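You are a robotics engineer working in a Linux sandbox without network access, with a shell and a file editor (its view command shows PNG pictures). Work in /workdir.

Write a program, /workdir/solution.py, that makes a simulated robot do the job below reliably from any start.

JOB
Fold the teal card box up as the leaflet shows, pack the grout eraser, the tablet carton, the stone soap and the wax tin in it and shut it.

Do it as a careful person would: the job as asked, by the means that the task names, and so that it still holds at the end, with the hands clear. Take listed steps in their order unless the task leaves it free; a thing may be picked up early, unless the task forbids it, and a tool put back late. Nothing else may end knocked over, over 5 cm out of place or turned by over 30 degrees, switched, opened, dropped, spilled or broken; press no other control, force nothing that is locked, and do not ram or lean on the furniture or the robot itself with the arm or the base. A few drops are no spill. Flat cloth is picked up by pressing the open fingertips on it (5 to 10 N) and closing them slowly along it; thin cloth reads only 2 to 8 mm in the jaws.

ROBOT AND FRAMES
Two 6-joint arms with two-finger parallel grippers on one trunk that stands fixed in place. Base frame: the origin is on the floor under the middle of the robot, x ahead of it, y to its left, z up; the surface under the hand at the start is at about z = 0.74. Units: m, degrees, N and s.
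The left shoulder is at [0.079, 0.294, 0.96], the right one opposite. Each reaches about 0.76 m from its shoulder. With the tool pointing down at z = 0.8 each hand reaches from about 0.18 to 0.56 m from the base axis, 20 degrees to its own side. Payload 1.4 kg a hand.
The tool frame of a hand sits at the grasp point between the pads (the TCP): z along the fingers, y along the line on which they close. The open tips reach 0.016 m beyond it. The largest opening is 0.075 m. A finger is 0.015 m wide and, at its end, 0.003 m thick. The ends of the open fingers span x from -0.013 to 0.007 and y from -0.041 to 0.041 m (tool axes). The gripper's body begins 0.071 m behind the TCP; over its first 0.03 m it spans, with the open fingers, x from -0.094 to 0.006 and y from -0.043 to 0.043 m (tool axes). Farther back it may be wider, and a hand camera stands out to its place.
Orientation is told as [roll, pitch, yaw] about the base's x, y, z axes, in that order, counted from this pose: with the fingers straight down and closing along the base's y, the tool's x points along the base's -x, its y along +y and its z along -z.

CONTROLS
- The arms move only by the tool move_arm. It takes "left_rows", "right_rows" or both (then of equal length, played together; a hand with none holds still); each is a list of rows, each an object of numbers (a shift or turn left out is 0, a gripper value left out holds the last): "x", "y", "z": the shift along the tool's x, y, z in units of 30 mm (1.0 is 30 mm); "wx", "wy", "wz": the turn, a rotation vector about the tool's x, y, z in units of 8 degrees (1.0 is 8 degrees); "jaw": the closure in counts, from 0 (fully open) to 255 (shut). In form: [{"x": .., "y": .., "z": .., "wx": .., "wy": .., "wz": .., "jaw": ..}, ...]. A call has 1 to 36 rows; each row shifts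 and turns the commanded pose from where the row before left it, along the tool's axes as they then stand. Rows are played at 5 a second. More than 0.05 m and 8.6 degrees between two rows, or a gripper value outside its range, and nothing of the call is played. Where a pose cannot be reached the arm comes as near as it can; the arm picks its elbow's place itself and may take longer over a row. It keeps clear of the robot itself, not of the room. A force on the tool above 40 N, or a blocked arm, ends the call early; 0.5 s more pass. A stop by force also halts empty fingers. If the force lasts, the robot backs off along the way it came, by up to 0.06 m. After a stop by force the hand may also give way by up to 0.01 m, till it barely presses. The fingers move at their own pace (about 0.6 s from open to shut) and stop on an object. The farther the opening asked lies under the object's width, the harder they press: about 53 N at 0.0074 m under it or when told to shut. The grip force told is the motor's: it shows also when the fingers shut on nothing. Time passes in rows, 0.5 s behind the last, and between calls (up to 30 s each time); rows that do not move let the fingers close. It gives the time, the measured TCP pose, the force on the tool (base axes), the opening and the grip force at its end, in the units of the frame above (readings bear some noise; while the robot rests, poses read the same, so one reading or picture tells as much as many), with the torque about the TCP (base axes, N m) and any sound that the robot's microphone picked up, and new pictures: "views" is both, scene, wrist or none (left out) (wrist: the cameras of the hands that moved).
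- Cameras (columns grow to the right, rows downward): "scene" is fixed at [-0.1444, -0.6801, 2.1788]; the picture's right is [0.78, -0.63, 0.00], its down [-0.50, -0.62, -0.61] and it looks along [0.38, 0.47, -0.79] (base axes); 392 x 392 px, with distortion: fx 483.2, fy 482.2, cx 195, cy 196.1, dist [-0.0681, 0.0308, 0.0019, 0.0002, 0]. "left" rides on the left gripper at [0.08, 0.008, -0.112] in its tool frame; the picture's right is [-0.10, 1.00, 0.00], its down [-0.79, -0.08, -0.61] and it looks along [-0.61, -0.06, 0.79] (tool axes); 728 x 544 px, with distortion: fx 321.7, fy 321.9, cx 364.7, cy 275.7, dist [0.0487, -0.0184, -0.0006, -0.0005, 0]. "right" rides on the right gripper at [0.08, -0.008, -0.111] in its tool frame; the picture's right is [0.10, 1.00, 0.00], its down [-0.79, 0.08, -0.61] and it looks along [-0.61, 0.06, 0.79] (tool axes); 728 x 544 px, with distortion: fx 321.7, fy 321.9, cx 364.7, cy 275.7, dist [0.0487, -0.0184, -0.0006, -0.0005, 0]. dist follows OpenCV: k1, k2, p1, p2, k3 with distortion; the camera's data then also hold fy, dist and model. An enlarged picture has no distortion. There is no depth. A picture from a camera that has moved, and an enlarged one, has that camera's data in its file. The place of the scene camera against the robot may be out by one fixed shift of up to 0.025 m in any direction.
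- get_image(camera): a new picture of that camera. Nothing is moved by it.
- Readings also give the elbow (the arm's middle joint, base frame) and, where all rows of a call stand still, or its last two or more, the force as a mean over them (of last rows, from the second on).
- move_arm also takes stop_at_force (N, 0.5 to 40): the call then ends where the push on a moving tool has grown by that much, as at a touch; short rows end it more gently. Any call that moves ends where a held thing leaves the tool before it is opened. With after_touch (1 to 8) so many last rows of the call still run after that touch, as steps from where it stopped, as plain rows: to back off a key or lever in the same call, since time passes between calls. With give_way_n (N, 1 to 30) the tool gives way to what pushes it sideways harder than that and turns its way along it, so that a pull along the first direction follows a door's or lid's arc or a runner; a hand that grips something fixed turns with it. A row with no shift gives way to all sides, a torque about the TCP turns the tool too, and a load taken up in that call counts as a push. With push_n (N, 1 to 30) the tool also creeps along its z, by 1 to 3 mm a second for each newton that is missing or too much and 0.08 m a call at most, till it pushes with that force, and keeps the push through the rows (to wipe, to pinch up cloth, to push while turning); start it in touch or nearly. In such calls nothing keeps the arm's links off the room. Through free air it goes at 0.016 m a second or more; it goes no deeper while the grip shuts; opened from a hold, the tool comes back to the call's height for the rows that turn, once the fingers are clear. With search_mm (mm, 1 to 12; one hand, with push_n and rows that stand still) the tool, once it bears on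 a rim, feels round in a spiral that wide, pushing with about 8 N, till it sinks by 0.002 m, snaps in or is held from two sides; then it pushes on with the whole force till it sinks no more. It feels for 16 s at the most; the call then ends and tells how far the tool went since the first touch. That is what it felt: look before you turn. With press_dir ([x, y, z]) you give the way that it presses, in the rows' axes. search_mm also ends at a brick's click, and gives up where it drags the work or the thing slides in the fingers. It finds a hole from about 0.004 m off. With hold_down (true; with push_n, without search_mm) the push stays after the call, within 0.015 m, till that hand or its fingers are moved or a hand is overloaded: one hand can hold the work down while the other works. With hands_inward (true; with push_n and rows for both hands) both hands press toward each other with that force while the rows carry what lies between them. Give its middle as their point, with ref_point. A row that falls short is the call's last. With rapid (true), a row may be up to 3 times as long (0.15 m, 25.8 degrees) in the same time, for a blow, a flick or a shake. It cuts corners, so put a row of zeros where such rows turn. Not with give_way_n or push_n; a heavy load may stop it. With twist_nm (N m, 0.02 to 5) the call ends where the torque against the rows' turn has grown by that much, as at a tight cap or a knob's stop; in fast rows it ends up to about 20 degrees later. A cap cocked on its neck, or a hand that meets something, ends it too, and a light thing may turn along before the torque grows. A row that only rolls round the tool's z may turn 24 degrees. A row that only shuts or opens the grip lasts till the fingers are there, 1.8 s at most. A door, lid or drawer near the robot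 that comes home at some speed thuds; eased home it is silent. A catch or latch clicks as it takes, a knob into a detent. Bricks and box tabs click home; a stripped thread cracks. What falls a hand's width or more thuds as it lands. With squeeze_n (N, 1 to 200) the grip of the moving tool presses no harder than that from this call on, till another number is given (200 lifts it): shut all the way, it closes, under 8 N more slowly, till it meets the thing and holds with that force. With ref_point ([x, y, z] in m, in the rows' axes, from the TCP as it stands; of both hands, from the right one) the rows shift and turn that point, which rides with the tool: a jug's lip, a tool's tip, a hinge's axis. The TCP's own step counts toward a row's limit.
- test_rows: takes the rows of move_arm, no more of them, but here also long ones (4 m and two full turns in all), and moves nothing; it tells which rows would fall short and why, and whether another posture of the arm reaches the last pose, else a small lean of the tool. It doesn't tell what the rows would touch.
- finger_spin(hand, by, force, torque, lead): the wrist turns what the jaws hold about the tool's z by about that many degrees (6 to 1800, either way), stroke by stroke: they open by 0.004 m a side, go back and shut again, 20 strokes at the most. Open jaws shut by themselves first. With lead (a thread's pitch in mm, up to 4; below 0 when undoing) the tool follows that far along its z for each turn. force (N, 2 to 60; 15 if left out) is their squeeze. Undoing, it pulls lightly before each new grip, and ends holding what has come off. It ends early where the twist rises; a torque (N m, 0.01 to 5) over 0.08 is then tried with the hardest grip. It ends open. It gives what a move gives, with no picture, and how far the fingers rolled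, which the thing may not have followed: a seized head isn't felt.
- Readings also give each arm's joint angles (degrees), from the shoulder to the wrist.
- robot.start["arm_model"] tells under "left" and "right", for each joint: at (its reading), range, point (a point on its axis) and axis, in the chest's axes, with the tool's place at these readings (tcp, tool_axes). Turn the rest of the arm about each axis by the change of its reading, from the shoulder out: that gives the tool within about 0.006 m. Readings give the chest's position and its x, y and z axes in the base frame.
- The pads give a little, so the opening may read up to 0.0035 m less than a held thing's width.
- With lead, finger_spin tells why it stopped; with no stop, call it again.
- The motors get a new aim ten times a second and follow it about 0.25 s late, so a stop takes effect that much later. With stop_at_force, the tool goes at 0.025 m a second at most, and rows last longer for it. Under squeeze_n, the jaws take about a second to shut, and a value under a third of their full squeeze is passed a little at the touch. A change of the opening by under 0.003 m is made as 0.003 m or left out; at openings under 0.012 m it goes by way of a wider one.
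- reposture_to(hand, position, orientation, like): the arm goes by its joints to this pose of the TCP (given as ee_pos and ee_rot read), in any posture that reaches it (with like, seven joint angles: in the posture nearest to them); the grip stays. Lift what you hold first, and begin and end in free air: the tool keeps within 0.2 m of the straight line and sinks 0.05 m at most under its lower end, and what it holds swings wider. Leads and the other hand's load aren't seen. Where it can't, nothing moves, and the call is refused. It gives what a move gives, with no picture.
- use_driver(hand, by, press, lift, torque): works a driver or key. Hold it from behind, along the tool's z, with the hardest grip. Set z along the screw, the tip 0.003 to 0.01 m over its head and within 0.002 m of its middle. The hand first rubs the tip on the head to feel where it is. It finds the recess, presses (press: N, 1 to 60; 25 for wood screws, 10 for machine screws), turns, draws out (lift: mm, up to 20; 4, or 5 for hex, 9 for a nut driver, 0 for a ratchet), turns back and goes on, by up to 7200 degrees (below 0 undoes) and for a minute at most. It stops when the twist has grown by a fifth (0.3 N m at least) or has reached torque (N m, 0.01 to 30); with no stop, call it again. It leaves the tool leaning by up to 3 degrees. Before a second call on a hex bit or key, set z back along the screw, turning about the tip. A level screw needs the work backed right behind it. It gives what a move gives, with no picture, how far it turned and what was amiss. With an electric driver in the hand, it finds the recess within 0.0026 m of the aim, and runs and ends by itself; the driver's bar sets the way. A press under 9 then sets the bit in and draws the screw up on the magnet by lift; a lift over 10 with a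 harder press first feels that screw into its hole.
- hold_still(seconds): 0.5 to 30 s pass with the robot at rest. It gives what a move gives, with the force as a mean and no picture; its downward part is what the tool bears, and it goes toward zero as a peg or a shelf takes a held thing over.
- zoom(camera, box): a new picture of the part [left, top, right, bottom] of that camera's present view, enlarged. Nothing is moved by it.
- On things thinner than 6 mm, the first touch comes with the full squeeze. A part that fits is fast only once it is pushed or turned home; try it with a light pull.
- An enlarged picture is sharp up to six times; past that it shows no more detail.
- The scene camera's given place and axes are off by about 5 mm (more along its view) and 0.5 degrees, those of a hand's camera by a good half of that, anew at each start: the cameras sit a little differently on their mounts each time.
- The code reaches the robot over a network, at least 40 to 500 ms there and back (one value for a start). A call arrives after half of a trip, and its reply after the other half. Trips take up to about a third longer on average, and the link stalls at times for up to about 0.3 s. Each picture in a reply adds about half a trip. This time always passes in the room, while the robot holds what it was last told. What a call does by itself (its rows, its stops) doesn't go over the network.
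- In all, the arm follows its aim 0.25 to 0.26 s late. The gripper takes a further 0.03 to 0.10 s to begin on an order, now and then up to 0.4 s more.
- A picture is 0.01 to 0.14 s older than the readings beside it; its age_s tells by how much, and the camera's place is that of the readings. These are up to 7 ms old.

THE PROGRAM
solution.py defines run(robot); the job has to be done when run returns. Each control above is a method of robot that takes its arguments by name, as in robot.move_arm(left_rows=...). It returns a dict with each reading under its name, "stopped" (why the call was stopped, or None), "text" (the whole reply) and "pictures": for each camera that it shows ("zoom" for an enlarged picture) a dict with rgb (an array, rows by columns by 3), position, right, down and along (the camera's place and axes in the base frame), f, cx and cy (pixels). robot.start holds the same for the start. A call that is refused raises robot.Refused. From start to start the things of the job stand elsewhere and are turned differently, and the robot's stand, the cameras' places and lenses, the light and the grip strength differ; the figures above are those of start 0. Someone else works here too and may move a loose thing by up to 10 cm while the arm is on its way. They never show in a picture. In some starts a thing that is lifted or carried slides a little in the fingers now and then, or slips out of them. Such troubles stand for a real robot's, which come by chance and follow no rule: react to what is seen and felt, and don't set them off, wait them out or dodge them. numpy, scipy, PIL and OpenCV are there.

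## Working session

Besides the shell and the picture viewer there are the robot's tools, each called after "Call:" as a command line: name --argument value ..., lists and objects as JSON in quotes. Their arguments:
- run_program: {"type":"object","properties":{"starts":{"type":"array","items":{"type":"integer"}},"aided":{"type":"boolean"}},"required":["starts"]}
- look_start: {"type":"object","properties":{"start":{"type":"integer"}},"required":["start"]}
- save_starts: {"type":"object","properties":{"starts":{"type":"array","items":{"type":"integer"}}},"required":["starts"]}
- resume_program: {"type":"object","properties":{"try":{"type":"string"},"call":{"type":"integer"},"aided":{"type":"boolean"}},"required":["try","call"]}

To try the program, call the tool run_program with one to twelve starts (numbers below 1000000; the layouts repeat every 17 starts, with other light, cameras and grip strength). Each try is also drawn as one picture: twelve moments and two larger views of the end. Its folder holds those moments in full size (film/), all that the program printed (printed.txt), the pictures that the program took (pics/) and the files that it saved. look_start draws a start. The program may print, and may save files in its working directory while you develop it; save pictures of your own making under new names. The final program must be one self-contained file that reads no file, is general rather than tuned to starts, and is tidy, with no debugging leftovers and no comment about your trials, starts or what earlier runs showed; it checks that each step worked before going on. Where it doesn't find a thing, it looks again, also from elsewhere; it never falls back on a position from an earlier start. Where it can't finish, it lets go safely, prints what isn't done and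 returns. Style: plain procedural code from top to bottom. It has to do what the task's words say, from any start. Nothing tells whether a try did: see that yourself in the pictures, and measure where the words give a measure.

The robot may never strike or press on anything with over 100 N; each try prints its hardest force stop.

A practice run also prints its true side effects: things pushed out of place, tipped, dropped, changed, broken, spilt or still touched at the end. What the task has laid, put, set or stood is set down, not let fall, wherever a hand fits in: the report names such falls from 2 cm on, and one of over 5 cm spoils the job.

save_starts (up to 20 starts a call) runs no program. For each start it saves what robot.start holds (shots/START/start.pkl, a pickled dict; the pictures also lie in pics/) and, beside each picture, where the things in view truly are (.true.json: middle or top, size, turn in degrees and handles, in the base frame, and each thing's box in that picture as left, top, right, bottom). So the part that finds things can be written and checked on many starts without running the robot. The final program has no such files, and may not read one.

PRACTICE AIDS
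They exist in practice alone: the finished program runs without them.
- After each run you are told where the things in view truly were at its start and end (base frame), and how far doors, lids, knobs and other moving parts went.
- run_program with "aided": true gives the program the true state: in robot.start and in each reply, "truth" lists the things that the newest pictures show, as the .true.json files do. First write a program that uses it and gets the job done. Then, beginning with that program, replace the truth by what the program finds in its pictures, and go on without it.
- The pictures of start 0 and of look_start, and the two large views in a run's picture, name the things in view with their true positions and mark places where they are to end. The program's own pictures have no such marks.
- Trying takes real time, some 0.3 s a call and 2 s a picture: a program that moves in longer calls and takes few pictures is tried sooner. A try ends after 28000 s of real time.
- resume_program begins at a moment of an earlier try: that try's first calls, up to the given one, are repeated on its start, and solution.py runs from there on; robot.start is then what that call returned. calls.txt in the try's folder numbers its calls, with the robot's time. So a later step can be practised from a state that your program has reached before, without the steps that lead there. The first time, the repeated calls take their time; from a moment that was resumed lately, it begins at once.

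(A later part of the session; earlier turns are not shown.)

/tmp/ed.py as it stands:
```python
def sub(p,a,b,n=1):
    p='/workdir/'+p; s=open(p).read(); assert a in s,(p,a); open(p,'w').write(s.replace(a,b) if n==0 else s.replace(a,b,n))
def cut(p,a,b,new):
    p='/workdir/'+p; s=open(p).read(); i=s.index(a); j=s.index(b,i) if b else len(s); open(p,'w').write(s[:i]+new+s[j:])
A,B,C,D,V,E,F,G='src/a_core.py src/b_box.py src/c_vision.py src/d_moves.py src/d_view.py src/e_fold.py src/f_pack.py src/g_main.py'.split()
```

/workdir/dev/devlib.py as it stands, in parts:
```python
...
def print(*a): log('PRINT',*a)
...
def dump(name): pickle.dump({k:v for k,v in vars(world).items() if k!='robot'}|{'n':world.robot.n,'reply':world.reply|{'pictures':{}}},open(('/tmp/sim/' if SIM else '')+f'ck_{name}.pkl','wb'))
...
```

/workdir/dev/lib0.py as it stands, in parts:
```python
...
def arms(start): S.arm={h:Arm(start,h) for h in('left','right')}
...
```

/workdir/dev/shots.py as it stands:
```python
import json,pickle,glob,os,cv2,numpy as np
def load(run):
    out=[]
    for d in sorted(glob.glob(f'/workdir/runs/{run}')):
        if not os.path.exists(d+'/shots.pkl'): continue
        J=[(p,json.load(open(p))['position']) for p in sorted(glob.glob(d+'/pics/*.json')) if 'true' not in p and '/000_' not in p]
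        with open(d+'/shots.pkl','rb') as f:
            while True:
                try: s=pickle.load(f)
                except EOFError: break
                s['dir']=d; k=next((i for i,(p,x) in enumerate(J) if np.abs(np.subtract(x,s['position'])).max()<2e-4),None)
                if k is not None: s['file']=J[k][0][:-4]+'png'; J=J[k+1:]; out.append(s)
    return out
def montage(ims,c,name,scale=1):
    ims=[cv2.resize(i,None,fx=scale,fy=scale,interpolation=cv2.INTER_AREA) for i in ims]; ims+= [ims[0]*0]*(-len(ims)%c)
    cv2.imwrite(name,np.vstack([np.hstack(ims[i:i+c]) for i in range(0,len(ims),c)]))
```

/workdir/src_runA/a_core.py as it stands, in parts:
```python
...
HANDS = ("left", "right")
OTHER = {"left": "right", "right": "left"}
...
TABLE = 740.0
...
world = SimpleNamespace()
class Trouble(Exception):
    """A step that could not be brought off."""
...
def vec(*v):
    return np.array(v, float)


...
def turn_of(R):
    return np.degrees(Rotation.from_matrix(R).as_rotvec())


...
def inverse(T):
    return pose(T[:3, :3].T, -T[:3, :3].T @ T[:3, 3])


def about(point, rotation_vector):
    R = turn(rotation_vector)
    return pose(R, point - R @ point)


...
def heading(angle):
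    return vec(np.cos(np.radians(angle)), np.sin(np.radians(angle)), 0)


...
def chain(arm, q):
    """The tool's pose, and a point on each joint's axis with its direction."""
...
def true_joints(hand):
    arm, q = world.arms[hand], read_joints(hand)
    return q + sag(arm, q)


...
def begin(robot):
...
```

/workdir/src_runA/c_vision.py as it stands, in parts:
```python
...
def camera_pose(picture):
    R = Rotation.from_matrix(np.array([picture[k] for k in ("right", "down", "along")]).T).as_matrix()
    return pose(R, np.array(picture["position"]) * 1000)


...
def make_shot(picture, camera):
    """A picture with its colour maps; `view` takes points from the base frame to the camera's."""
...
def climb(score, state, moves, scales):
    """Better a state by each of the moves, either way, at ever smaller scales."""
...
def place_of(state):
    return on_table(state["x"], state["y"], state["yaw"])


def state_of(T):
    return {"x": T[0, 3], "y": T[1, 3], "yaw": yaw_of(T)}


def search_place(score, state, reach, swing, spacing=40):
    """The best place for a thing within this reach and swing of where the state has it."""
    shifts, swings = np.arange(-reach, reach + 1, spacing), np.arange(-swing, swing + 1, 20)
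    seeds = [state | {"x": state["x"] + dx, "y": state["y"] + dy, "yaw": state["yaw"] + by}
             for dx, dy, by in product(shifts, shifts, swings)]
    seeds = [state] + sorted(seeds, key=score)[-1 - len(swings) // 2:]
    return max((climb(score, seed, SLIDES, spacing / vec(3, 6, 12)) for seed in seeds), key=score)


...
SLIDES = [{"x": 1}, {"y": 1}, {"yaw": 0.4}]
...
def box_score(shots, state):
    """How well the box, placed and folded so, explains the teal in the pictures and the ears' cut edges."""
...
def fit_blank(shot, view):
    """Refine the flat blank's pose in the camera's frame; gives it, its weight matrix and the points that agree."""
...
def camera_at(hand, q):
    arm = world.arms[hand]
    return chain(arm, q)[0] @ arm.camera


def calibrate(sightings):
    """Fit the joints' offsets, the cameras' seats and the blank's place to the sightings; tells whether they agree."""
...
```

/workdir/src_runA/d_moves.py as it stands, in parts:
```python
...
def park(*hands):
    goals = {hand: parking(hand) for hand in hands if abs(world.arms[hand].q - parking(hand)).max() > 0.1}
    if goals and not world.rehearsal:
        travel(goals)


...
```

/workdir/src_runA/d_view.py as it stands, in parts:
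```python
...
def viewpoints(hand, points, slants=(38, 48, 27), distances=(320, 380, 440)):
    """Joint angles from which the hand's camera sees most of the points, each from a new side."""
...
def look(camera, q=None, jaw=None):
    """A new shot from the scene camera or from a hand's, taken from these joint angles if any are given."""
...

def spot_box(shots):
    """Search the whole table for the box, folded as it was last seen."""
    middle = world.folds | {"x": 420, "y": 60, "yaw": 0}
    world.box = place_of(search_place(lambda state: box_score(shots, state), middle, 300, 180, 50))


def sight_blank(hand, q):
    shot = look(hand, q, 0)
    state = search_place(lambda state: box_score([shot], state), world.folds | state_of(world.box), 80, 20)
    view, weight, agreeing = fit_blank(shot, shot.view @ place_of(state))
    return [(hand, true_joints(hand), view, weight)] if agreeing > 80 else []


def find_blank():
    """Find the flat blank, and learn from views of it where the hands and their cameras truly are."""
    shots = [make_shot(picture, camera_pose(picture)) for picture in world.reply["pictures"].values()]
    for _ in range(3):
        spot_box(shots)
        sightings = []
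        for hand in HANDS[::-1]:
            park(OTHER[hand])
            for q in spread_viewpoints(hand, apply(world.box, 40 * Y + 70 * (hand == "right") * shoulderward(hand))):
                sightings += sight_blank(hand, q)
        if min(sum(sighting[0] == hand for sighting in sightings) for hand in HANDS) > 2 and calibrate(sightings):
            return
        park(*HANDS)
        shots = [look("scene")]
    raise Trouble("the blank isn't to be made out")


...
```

```bash
cd /workdir && cat > dev/c61.py <<'EOF'
import sys; exec(open('dev/shots.py').read()); import glob
exec(''.join(open(f).read() for f in sorted(glob.glob('src/[a-y]_*.py'))))
np.set_printoptions(precision=1,suppress=True,linewidth=200)
S=load('049_start61'); start=pickle.load(open('shots/61/start.pkl','rb'))
begin(SimpleNamespace(start=start))
spot_box([make_shot(p,camera_pose(p)) for p in start['pictures'].values()]); print(state_of(world.box))
si=[]
for s in S[:14]:
    pic=s['picture']|{'rgb':cv2.imread(s['file'])[...,::-1].copy()}; hand=s['hand']
    shot=make_shot(pic,camera_at(hand,s['q']))
    state=search_place(lambda state: box_score([shot], state), world.folds | state_of(world.box), 80, 20)
    view,weight,agreeing=fit_blank(shot,shot.view@place_of(state))
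    T=inverse(shot.view)@view
    print(s['file'][-13:],np.round([state[k] for k in('x','y','yaw')]),agreeing,T[:3,3],turn_of(T[:3,:3]),np.degrees(s['q']))
    if agreeing>80: si.append((hand,s['q'],view,weight))
pickle.dump((si,world.box),open('/tmp/si61.pkl','wb'))
_ls=least_squares
def least_squares(f,x,**k):
    r=_ls(f,x,**k); print(r.x[:17],r.x[17:34],r.x[34:],sep='\n'); m=f(r.x); print(m[:-37].reshape(-1,6)); print(m[-37:]); return r
print(calibrate(si))
EOF
timeout 200 python3 dev/c61.py
```

```text
{'x': np.float64(615.8333333333333), 'y': np.float64(201.66666666666666), 'yaw': np.float64(110.0)}
004_right.png [612. 218. 110.] 91 [597.9 212.8 752.2] [  2.1   3.6 111. ] [ 52.9  47.1  65.5  44.7 106.7  30.3]
006_right.png [616. 212. 110.] 102 [609.3 210.1 734.7] [ 13.3  -3.8 109.9] [46.1 40.2 78.8 33.9 95.5  5.6]
008_right.png [609. 218. 113.] 86 [609.7 216.2 762.3] [  2.   -4.3 114.3] [ 38.5  40.9  77.1  34.2  82.2 -18.9]
010_right.png [609. 228. 117.] 76 [618.2 212.7 761.7] [  0.3  -0.1 116.3] [ 32.3  50.9  58.9  48.3  71.1 -43.1]
013_right.png [606. 262. 118.] 61 [606.4 253.9 765.9] [  8.1  -9.5 114.7] [ 37.9  73.2  26.9  55.4  73.3 -37.8]
015_right.png [612. 195. 110.] 69 [612.5 212.5 722.1] [  1.9   7.7 114.2] [45.1 64.  48.3 41.2 94.5  4.7]
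017_right.png [556. 242. 129.] 62 [560.  241.  747.6] [ -2.8   7.  120.2] [ 48.6  73.   29.5  54.1 105.   26.2]
/021_left.png [626. 188. 103.] 75 [646.5 194.8 742.9] [  3.1   6.1 101.4] [  4.1  42.5  64.4  62.5  79.8 -54.7]
/023_left.png [672. 165.  90.] 37 [682.4 192.8 734.5] [-15.2  27.1  92.9] [ 15.9  69.4  29.3  77.8  91.8 -84.2]
/026_left.png [596. 218. 114.] 33 [624.8 217.5 730.7] [  8.4   1.2 112. ] [ 25.1  59.8  58.   59.8 110.7 -96.3]
/028_left.png [622. 192. 106.] 71 [625.4 195.9 759.9] [  4.3   1.4 103.4] [ 10.1  17.1 114.4  21.   88.   -8.7]
/030_left.png [526. 162. 109.] 158 [504.9 154.9 739.6] [ -3.1   1.  108.7] [ 31.   42.7  72.5  58.2 117.2  70. ]
/033_left.png [629. 198. 111.] 60 [657.1 214.  746.4] [ -2.9   6.2 113.7] [ 23.6  68.7  36.   75.8 118.1  84.2]
/035_left.png [619. 205. 109.] 51 [650.7 211.6 737.3] [  2.5   9.7 109.5] [-0.9 64.2 47.3 68.6 68.6 98.9]
[-0.4  0.1  0.   0.5  0.8 -3.7  0.  -0.   0.  -0.2  0.6  1.9  0.   0.  71.9  3.2 -0.1]
[  0.2   0.6   0.5   0.1   6.    3.9  -0.2  -0.1  -0.   -1.3  -0.8   3.4  -1.   -0.3 -62.9  -3.1  -1.1]
[ -4.1 -15.5  47.4]
[[  3.7   3.5  -2.9  -5.   -4.5  21.9]
 [-13.4  -6.5 -18.5  12.3   6.1  -5.1]
 [  0.1  -0.1  22.1   3.9   1.   -2. ]
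 [  0.   -0.    0.1  -0.    0.1   0.2]]
[-0.7  0.3  0.1  0.3  0.5 -1.5  0.1 -0.   0.1 -0.1  0.2  0.7  0.1  0.2  7.2  0.6 -0.1  0.4  1.4  0.9  0.   4.   1.5 -1.  -0.4 -0.1 -0.5 -0.3  1.3 -3.2 -1.  -6.3 -0.6 -0.6 -0.1 -0.2  0.5]
[ -0.    0.1   0.1   1.7   0.9  -1.1  -0.    0.    0.   -0.2   0.1   0.2   0.1   0.  146.4  -0.2  -0. ]
[ 0.1  0.6  0.2 -0.6  7.6 -0.3  0.1 -0.1 -0.1 -4.8 -5.6 -1.9 -0.7  0.1 -4.6  0.3 -1.3]
[ -2.1 -42.1 -13.7]
[[  0.9   0.6   0.2  -8.4  -0.6  32.3]
 [-15.3  -8.1  -9.8   3.9   9.8  -0.6]
 [ -0.   -0.2  40.2  -1.    1.7  -0.9]
 [ -0.    0.    0.1  -0.1  -0.1   0. ]]
[-0.1  0.2  0.2  0.9  0.6 -0.4 -0.   0.1  0.1 -0.1  0.   0.1  0.2  0.1 14.6 -0.  -0.   0.2  1.6  0.4 -0.3  5.1 -0.1  0.6 -0.7 -0.2 -1.8 -2.1 -0.7 -2.5  0.2 -0.5  0.1 -0.6 -0.1 -0.4 -0.1]
False
```

```bash
cd /workdir && cat > /tmp/e4.py <<'EOF'
exec(open('/tmp/ed.py').read())
cut(C,'''    shifts, swings = np.arange(-reach''','''    return max((climb(score, seed, SLIDES, spacing''','''    shifts = list(product(np.arange(-reach, reach + 1, spacing), repeat=2))
    seeds = [state] + [max((state | {"x": state["x"] + dx, "y": state["y"] + dy, "yaw": state["yaw"] + by} for dx, dy in shifts),
                           key=score) for by in np.arange(-swing, swing + 1, 20)]
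''')
cut(V,'def sight_blank(','def find_blank(','''def sight_blank(hand, q):
    """The blank's pose before a hand's camera, if it is made out; it is tried both ways round."""
    shot, fits = look(hand, q, 0), []
    for box in (world.box, world.box @ about(53 * Y, 180 * Z)):
        state = search_place(lambda state: box_score([shot], state), world.folds | state_of(box), 80, 20)
        fits.append((box, *fit_blank(shot, shot.view @ place_of(state))))
    box, view, weight, agreeing = max(fits, key=lambda fit: fit[3])
    if agreeing > 130:
        world.box = box
    return [(hand, true_joints(hand), view, weight)] if agreeing > 80 and box is world.box else []


''')
sub(V,'''        park(*HANDS)
        shots = [look("scene")]
    raise Trouble("the blank''','''        shots = overview()
    raise Trouble("the blank''')
sub(V,'''            park(*HANDS)
            spot_box([look("scene")])''','''            spot_box(overview())''')
sub(V,'def spot_box(shots):','''def overview():
    """Shots of the whole table, from the scene camera and from high up with each hand's."""
    shots, ring = [], vec(420, 60, TABLE) + [260 * heading(a) for a in range(0, 360, 20)]
    for hand in HANDS:
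        park(OTHER[hand])
        shots += [look(hand, q, 0) for q in islice(viewpoints(hand, ring, distances=(420, 480)), 1)]
    park(*HANDS)
    return shots + [look("scene")]


def spot_box(shots):''')
EOF
python3 /tmp/e4.py; cat > dev/c62.py <<'EOF'
import sys,time; exec(open('dev/shots.py').read()); import glob
exec(''.join(open(f).read() for f in sorted(glob.glob('src/[a-y]_*.py'))))
np.set_printoptions(precision=1,suppress=True,linewidth=200)
LAY=[(411,209,-112),(420,203,-64),(368,155,-112),(356,309,-6),(412,160,-108),(415,184,-37),(367,-4,-111),(403,191,-11),(413,131,2),(437,148,-102),(511,164,-72),(435,204,-50),(414,162,29),(477,55,54),(358,127,0),(504,168,-43),(440,210,-42)]
for n in map(int,sys.argv[1:]):
    start=pickle.load(open(f'shots/{n}/start.pkl','rb')); begin(SimpleNamespace(start=start)); t=time.time()
    shots=[make_shot(p,camera_pose(p)) for p in start['pictures'].values()]
    spot_box(shots); sc=lambda s:box_score(shots,s)
    fl=search_place(sc,world.folds|state_of(world.box@about(53*Y,180*Z)),80,20)
    print(n,(vec(*state_of(world.box).values())-LAY[n%17]),round(sc(world.folds|state_of(world.box))),round(sc(fl)),round(time.time()-t))
ring = vec(420, 60, TABLE) + [260 * heading(a) for a in range(0, 360, 20)]
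for hand in HANDS: print([chain(world.arms[hand],q)[0][:3,3] for q in islice(viewpoints(hand, ring, distances=(420, 480)), 2)])
EOF
timeout 250 python3 dev/c62.py 61 0 1 2 3 4 5 6 7 & timeout 250 python3 dev/c62.py 54 8 9 10 11 12 13 14 15 16; wait
```

```text
61 [104.8  37.7 182. ] 14243 14208 3
0 [  4.8 -11.5  -1.3] 26469 25092 3
1 [-12.5  19.5   0.7] 25248 23497 3
2 [ 10.3 -15.8   0.3] 25587 24992 3
3 [18.2 -3.2 -0.7] 29369 27078 3
4 [-8.7 12.5  1.3] 26750 25296 3
5 [ -3.3 -11.5  -1.3] 26423 24984 3
6 [ 3. 14.  1.] 27854 25958 3
7 [ -8.  -14.3  -0.7] 21116 19619 3
[array([ 375.7,  287. , 1005.8]), array([282.6, 105.5, 994.6])]
[array([ 301. , -138.3, 1005.8])]
54 [ 9.8  9.3 -0.7] 29593 28372 3
8 [ -1.3 -12.7   4.7] 25854 24320 3
9 [-4.5  7.8  2. ] 12550 11586 3
10 [  0.7 -16.5   2. ] 13733 12522 3
11 [-6.7 14.3 -1.7] 25260 23818 3
12 [10.2 -2.   2.7] 28264 26430 3
13 [ -7.  -40.8  -4. ] 22801 21736 3
14 [-13.  -17.   -1.7] 32722 31314 3
15 [-0.7  0.3  1.3] 22877 21220 3
16 [ 17.5 -12.5   2. ] 19914 19084 3
[array([ 375.3,  287.3, 1005.6]), array([282.1, 105.3, 994.5])]
[array([ 300.4, -139.2, 1005.8])]
```

```bash
cd /workdir && cat > dev/c63.py <<'EOF'
import sys,time; exec(open('dev/shots.py').read()); import glob
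exec(''.join(open(f).read() for f in sorted(glob.glob('src/[a-y]_*.py'))))
np.set_printoptions(precision=1,suppress=True,linewidth=200)
for n in sys.argv[1:]:
    S=load('049_start'+n); start=pickle.load(open(f'shots/{n}/start.pkl','rb'))
    begin(SimpleNamespace(start=start))
    spot_box([make_shot(p,camera_pose(p)) for p in start['pictures'].values()]); print(state_of(world.box))
    si=[]; t=time.time(); _fb=fit_blank; A=[]
    def fit_blank(*a): r=_fb(*a); A.append(int(r[2])); return r
    for s in S[:14]:
        pic=s['picture']|{'rgb':cv2.imread(s['file'])[...,::-1].copy()}; hand=s['hand']
        look=lambda *a: make_shot(pic,camera_at(hand,s['q'])); true_joints=lambda h:s['q']
        si+=sight_blank(hand,None)
    print(A,len(si),calibrate(si),state_of(world.box),time.time()-t)
EOF
timeout 250 python3 dev/c63.py 61 & timeout 250 python3 dev/c63.py 54; wait; sed -n '/^271 hold/,$p' runs/049_start54/log.txt | sed -E 's/ r\[[^]]*\]//; s/ z0 t0//; s/ (side|fe|be).:-?[0-9]+\??//g' | cut -c1-170 | head -30;  grep -A3 "hold_down l" runs/049_start*/log.txt | grep -E "lock_front r .10 -34" | sed -E 's/runs.049_start//; s/ r\[[^]]*\]//; s/ z0 t0//; s/ (side|fe|be).:-?[0-9]+\??//g'
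```

```text
{'x': np.float64(365.83333333333337), 'y': np.float64(318.33333333333337), 'yaw': np.float64(-6.666666666666664)}
[342, 90, 349, 86, 275, 73, 298, 51, 228, 37, 286, 65, 229, 39, 292, 54, 351, 63, 319, 68, 271, 50, 0, 0, 55, 0, 344, 102] 12 True {'x': np.float64(343.0402299850921), 'y': np.float64(310.4520032441273), 'yaw': np.float64(-5.069361820832113)} 7.245901823043823
{'x': np.float64(615.8333333333334), 'y': np.float64(201.66666666666666), 'yaw': np.float64(110.0)}
[91, 380, 374, 102, 376, 86, 408, 76, 52, 61, 273, 135, 271, 143, 414, 75, 0, 37, 239, 33, 331, 71, 310, 158, 252, 60, 278, 51] 12 False {'x': np.float64(503.3493077386705), 'y': np.float64(166.94488625003655), 'yaw': np.float64(-70.89777637866631)} 7.9311182498931885
271 hold_down l [0 24 3] e[-3 5 -1] F[-1 -2 14] w0 g42 | box 3,-1,1 front:51 inner:63 top:41? | 
273 lock_front r [10 -34 32] e[-4 -13 -9] F[-3 -6 11] w46 g4 | box 3,-1,1 front:51 inner:76 top:47 | 
274 insist r [10 -36 22] e[-4 -11 -1] F[-3 -10 11] w41 g55 | box 3,0,1 z1 t1 front:65 inner:111 top:9 | 
275 insist r [10 -43 15] e[-3 -3 17] F[-5 -16 16] w41 g55 | box 4,1,2 z8 t7 back:7 front:66 inner:112 top:8 | 
276 insist r [10 -43 15] e[-3 -3 14] F[-1 -10 20] w41 g55 | box 5,1,2 z7 t6 back:6 front:67 inner:111 top:8 | 
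277 insist r [10 -43 15] e[-3 -3 12] F[-3 -11 22] w41 g55 | box 5,2,2 z6 t5 back:6 front:68 inner:111 top:7 | 
278 lock_front r [10 -63 14] e[-2 7 18] F[1 -1 7] w41 g55 | box 5,2,2 z8 t6 back:6 front:70 inner:111 top:6 | 
279 lock_front r [10 -63 10] e[-2 -1 8] F[-1 -2 25] w43 g13 | box 5,2,2 front:68 inner:99 top:20 | 
280 lock_front r [8 -63 64] e[4 -2 -3] F[-1 -1 -1] w44 g0 | box 5,2,2 front:51 inner:65 top:27 | 
281 lock_front r [8 -63 58] e[3 -20 2] F[2 -1 4] w3 g56 | box 5,2,2 front:28 inner:62 top:37 | 
   TEXT stopped in row 2 (right hand): the held thing left the tool; the commanded pose is now the measured one
284 lock_front r [8 -63 48] e[-2 -18 -39] F[-1 0 4] w0 g43 | box 5,1,2 z1 t0 front:3 top:48 | 
286 lift_off r [8 -63 90] e[0 -1 -1] F[-1 -2 -1] w0 g43 | box 5,1,2 z1 t0 front:18 inner:65 top:35 | 
288 lift_off l [-3 28 90] e[2 1 -4] F[0 0 -2] w0 g42 | box 5,1,2 front:18 inner:65 top:35? | 
  SURVEY [352. 134.] -10 box 5,1,2 front:18 inner:65 top:35? | err 1.9,1.0,0.1  sh 0.67 t 610.0 n 292
294 hold_down l [0 24 3] e[-2 3 -1] F[2 0 15] w0 g42 | box 2,1,0 front:18 inner:65 top:35? | 
296 lock_front r [10 -34 32] e[-3 -18 -18] F[-2 -3 7] w45 g0 | box 2,1,0 front:39 inner:65 top:35 | 
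297 insist r [10 -36 22] e[-3 -28 -19] F[0 -3 6] w34 g21 | box 2,1,0 front:44 inner:59 top:34 | 
298 insist r [10 -43 15] e[-3 -26 -13] F[-2 -8 8] w33 g53 | box 2,1,0 front:52 inner:60 top:34 | 
299 lock_front r [10 -63 14] e[-2 -17 -8] F[-1 -3 0] w33 g53 | box 2,1,0 front:54 inner:60 top:33 | 
300 lock_front r [10 -63 10] e[-3 -19 -9] F[-1 -3 19] w33 g13 | box 2,1,0 front:53 inner:59 top:35 | 
301 lock_front r [7 -81 64] e[4 -1 -1] F[-1 -3 0] w44 g0 | box 2,1,0 front:29 inner:59 top:35 | 
302 lock_front r [7 -81 58] e[4 -8 -3] F[0 -3 2] w2 g56 | box 2,1,0 front:19 inner:68 top:39 | 
   TEXT stopped in row 2 (right hand): the held thing left the tool; the commanded pose is now the measured one
306 lock_front r [7 -81 48] e[-3 -17 -42] F[-2 -4 3] w0 g43 | box 2,-0,0 z1 t0 front:8 inner:62 top:31 | 
308 lift_off r [7 -81 90] e[2 1 -3] F[-1 0 -2] w0 g43 | box 2,-0,0 z1 t0 front:18 inner:62 top:31 | 
310 lift_off l [-3 24 90] e[2 2 -4] F[-1 -1 -1] w0 g42 | box 2,-0,0 front:18 inner:62 top:31? | 
  SURVEY [352. 133.] -10 box 2,-0,0 front:18 inner:62 top:31? | err 2.1,1.0,0.4  sh 0.77 t 648.7 n 314
316 hold_down l [0 24 3] e[-3 5 -1] F[1 1 15] w0 g43 | box 2,0,0 front:18 inner:62 top:31? | 
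318 lock_front r [10 -34 32] e[-4 -20 -19] F[-2 -5 8] w46 g0 | box 2,0,0 front:37 inner:65 top:35 | 
51/log.txt-140 lock_front r [10 -34 32] e[-1 -3 -15] F[-1 -2 5] w46 g2 | box -1,-2,-0 inner:41 top:98 | 
52/log.txt-146 lock_front r [10 -34 32] e[1 -1 -10] F[-3 -2 5] w46 g2 | box -1,0,-1 inner:35 top:98 | 
54/log.txt-216 lock_front r [10 -34 32] e[-1 -4 -12] F[-1 -1 4] w46 g1 | box 1,-1,0 inner:34 top:99 | 
54/log.txt-239 lock_front r [10 -34 32] e[-5 -10 -3] F[0 0 1] w46 g2 | box 1,0,-0 z1 t0 front:54 inner:75 top:48 | 
54/log.txt-256 lock_front r [10 -34 32] e[-5 -8 -3] F[0 0 0] w44 g4 | box 0,1,0 z1 t0 front:58 inner:84 top:39 | 
54/log.txt-273 lock_front r [10 -34 32] e[-4 -13 -9] F[-3 -6 11] w46 g4 | box 3,-1,1 front:51 inner:76 top:47 | 
54/log.txt-296 lock_front r [10 -34 32] e[-3 -18 -18] F[-2 -3 7] w45 g0 | box 2,1,0 front:39 inner:65 top:35 | 
54/log.txt-318 lock_front r [10 -34 32] e[-4 -20 -19] F[-2 -5 8] w46 g0 | box 2,0,0 front:37 inner:65 top:35 | 
56/log.txt-183 lock_front r [10 -34 32] e[-2 -1 -14] F[-2 -2 6] w46 g1 | box -3,-0,-0 inner:38 top:98 | 
57/log.txt-154 lock_front r [10 -34 32] e[1 -1 -8] F[0 -1 6] w46 g1 | box 0,-1,-1 inner:31 top:98 | 
59/log.txt-173 lock_front r [10 -34 32] e[1 -3 -8] F[-2 -2 7] w46 g2 | box -2,-1,-0 inner:32 top:98 | 
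60/log.txt-137 lock_front r [10 -34 32] e[1 -1 -7] F[-2 -1 6] w46 g1 | box -1,1,1 inner:31 top:98 | 
63/log.txt-204 lock_front r [10 -34 32] e[-1 -2 -13] F[-3 -1 5] w46 g2 | box -1,-1,-0 inner:38 top:98 | 
63/log.txt-224 lock_front r [10 -34 32] e[-9 -11 -17] F[-3 -3 8] w46 g0 | box -1,-1,-0 inner:101 top:78 | 
64/log.txt-203 lock_front r [10 -34 32] e[-1 0 -13] F[-3 -1 6] w46 g2 | box -2,-1,0 inner:37 top:98 | 
66/log.txt-162 lock_front r [10 -34 32] e[0 -4 -13] F[-2 -2 4] w46 g2 | box -1,-1,-0 inner:41 top:98 | 
71/log.txt-174 lock_front r [10 -34 32] e[-2 -2 -10] F[-2 -2 6] w46 g0 | box 0,-1,-0 inner:37 top:99 | 
```

```bash
cd /workdir && for s in 51 52 54 56 57 59 60 63 64 66 71; do echo "== $s $(grep -B1 "hold_down l" runs/049_start$s/log.txt | grep SURVEY | head -1 | cut -c1-26)"; sed -n '/hold_down l/,/CKPT close_front/p' runs/049_start$s/log.txt | grep -E "insist|lock_front|TEXT" | head -9 | sed -E 's/ r\[[^]]*\]//; s/ z0 t0//; s/ (side|fe|be).:-?[0-9]+\??//g; s/lock_front r//; s/insist r//; s/ F\[[^]]*\]//; s/\| box [^ ]*//; s/inner:/i/; s/top:/t/; s/ g[0-9]+//;  s/^[0-9]+ +//; s/ +\|//; s/  */ /g' | tr '\n' ';' | cut -c1-420; echo; done
```

```text
== 51   SURVEY [365. 165.] -10 b
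[10 -34 32] e[-1 -3 -15] w46 i41 t98 ;[10 -36 22] e[-1 -2 -15] w34 i50 t98 ;[10 -43 15] e[-1 0 -13] w27 i58 t97 ;[10 -63 14] e[0 -1 -9] w8 i111 t69 ;[10 -63 10] e[-1 -2 -10] w9 i107 t73 ;[9 -64 64] e[3 -2 2] w44 i104 t75 ;[9 -64 58] e[3 -1 5] w0 i103 t76 ; TEXT heard: click, click;[9 -64 48] e[1 0 -2] w0 t82 ;

== 52   SURVEY [355. 136.] -1 bo
[10 -34 32] e[1 -1 -10] w46 i35 t98 ;[10 -36 22] e[0 0 -14] w35 i48 t98 ;[10 -43 15] e[0 0 -12] w26 i61 t97 ;[10 -63 14] e[1 1 -8] w8 i110 t70 ;[10 -63 10] e[0 0 -9] w9 i109 t71 ;[10 -62 64] e[5 -4 -1] w44 i104 t75 ;[10 -62 58] e[3 -4 -2] w0 i104 t75 ; TEXT heard: click, click;[10 -62 48] e[1 -2 -1] w0 i98 t81 ;

== 54   SURVEY [350. 131.] -11 b
[10 -34 32] e[-1 -4 -12] w46 i34 t99 ;[10 -36 22] e[-1 -4 -16] w34 i48 t98 ;[10 -43 15] e[-1 -4 -13] w26 i60 t98 ;[10 -63 14] e[0 -4 -10] w8 i110 t70 ;[10 -63 10] e[-1 -5 -10] w8 i110 t70 ;[9 -67 64] e[5 -2 0] w44 i108 t70 ;[9 -67 58] e[3 -2 1] w0 i108 t70 ;[9 -67 48] e[0 -1 -1] w0 i108 t70 ; TEXT stopped in row 15 (right hand): the held thing left the tool; the commanded pose is now the measured one;

== 56   SURVEY [363. 132.] -1 bo
[10 -34 32] e[-2 -1 -14] w46 i38 t98 ;[10 -36 22] e[-2 0 -16] w34 i48 t98 ;[10 -43 15] e[-2 0 -13] w26 i61 t97 ;[10 -63 14] e[-2 0 -10] w8 i104 t77 ;[10 -63 10] e[-2 -2 -10] w9 i102 t79 ;[8 -64 64] e[4 -2 0] w44 i100 t79 ;[8 -64 58] e[0 -4 -5] w0 i100 t79 ; TEXT heard: click, click;[8 -64 48] e[0 -3 -3] w0 i98 t81 ;

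== 57   SURVEY [359. 133.] -1 bo
[10 -34 32] e[1 -1 -8] w46 i31 t98 ;[10 -36 22] e[0 0 -14] w34 i48 t98 ;[10 -43 15] e[0 1 -14] w26 i61 ;[10 -63 14] e[0 0 -10] w8 i110 t71 ;[10 -63 10] e[0 0 -11] w8 i110 t71 ;[10 -62 64] e[4 -2 0] w44 i104 t74 ;[10 -62 58] e[2 -3 -2] w0 i104 t75 ; TEXT heard: click, click;[10 -62 48] e[0 1 -3] w0 i98 t81 ;

== 59   SURVEY [365. 128.] -1 bo
[10 -34 32] e[1 -3 -8] w46 i32 t98 ;[10 -36 22] e[-1 0 -17] w35 i48 t98 ;[10 -43 15] e[-1 0 -15] w26 i60 t97 ;[10 -63 14] e[1 0 -11] w8 i110 t70 ;[10 -63 10] e[-1 -1 -11] w9 i108 t73 ;[9 -63 64] e[5 -3 0] w44 i104 t75 ;[9 -63 58] e[4 -3 -1] w0 i103 t76 ; TEXT heard: click, click;[9 -63 48] e[0 -1 -3] w0 i98 t81 ;

== 60   SURVEY [362. 132.] 0 box
[10 -34 32] e[1 -1 -7] w46 i31 t98 ;[10 -36 22] e[-1 2 -14] w34 i48 t98 ;[10 -43 15] e[0 2 -12] w26 i61 t97 ;[10 -63 14] e[1 2 -9] w8 i109 t72 ;[10 -63 10] e[-1 1 -10] w9 i108 t72 ;[9 -61 64] e[4 -3 1] w44 i103 t75 ;[9 -61 58] e[-1 -5 -4] w0 i103 t76 ; TEXT heard: click, click;[9 -61 48] e[-2 -1 -2] w0 i98 t82 ;

== 63   SURVEY [355. 131.] 9 box
[10 -34 32] e[-1 -2 -13] w46 i38 t98 ;[10 -36 22] e[-2 -1 -15] w32 i51 t98 ;[10 -43 15] e[-2 0 -12] w25 i62 ;[10 -63 14] e[-1 0 -9] w8 i109 t71 ;[10 -63 10] e[-2 -2 -8] w8 i109 t71 ;[8 -64 64] e[14 8 -2] w44 i104 t75 ;[8 -64 58] e[14 8 4] w44 i104 t75 ;[10 -34 32] e[-9 -11 -17] w46 i101 t78 ;[10 -36 22] e[-9 -12 -16] w34 i100 t79 ;

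== 64   SURVEY [364. 128.] -1 bo
[10 -34 32] e[-1 0 -13] w46 i37 t98 ;[10 -36 22] e[-2 1 -16] w34 i49 t98 ;[10 -43 15] e[-2 1 -13] w26 i61 t97 ;[10 -63 14] e[-1 1 -10] w8 i109 t71 ;[10 -63 10] e[-2 0 -10] w9 i108 t73 ;[8 -62 64] e[1 -3 -2] w44 i104 t75 ;[8 -62 58] e[3 -1 3] w0 i104 t75 ; TEXT heard: click, click;[8 -62 48] e[0 1 -1] w0 i98 t81 ;

== 66   SURVEY [366. 131.] -11 b
[10 -34 32] e[0 -4 -13] w46 i41 t98 ;[10 -36 22] e[0 -2 -14] w34 i50 t98 ;[10 -43 15] e[0 -1 -11] w26 i60 t97 ;[10 -63 14] e[0 -1 -8] w9 i109 t71 ;[10 -63 10] e[0 -2 -8] w9 i109 t71 ;[10 -64 64] e[5 -4 -1] w44 i104 t74 ;[10 -64 58] e[3 -6 -5] w0 i104 t75 ; TEXT heard: click, click;[10 -64 48] e[0 -1 0] w0 i98 t81 ;

== 71   SURVEY [352. 135.] -11 b
[10 -34 32] e[-2 -2 -10] w46 i37 t99 ;[10 -36 22] e[-1 -2 -13] w35 i49 t98 ;[10 -43 15] e[-1 -1 -10] w26 i60 t97 ;[10 -63 14] e[0 -1 -6] w8 i109 t71 ;[10 -63 10] e[-1 -2 -7] w8 i109 t71 ;[9 -64 64] e[2 -2 0] w44 i104 t74 ;[9 -64 58] e[1 -3 -1] w0 i104 t75 ; TEXT heard: click, click;[9 -64 48] e[-1 0 1] w0 i98 t81 ;
```

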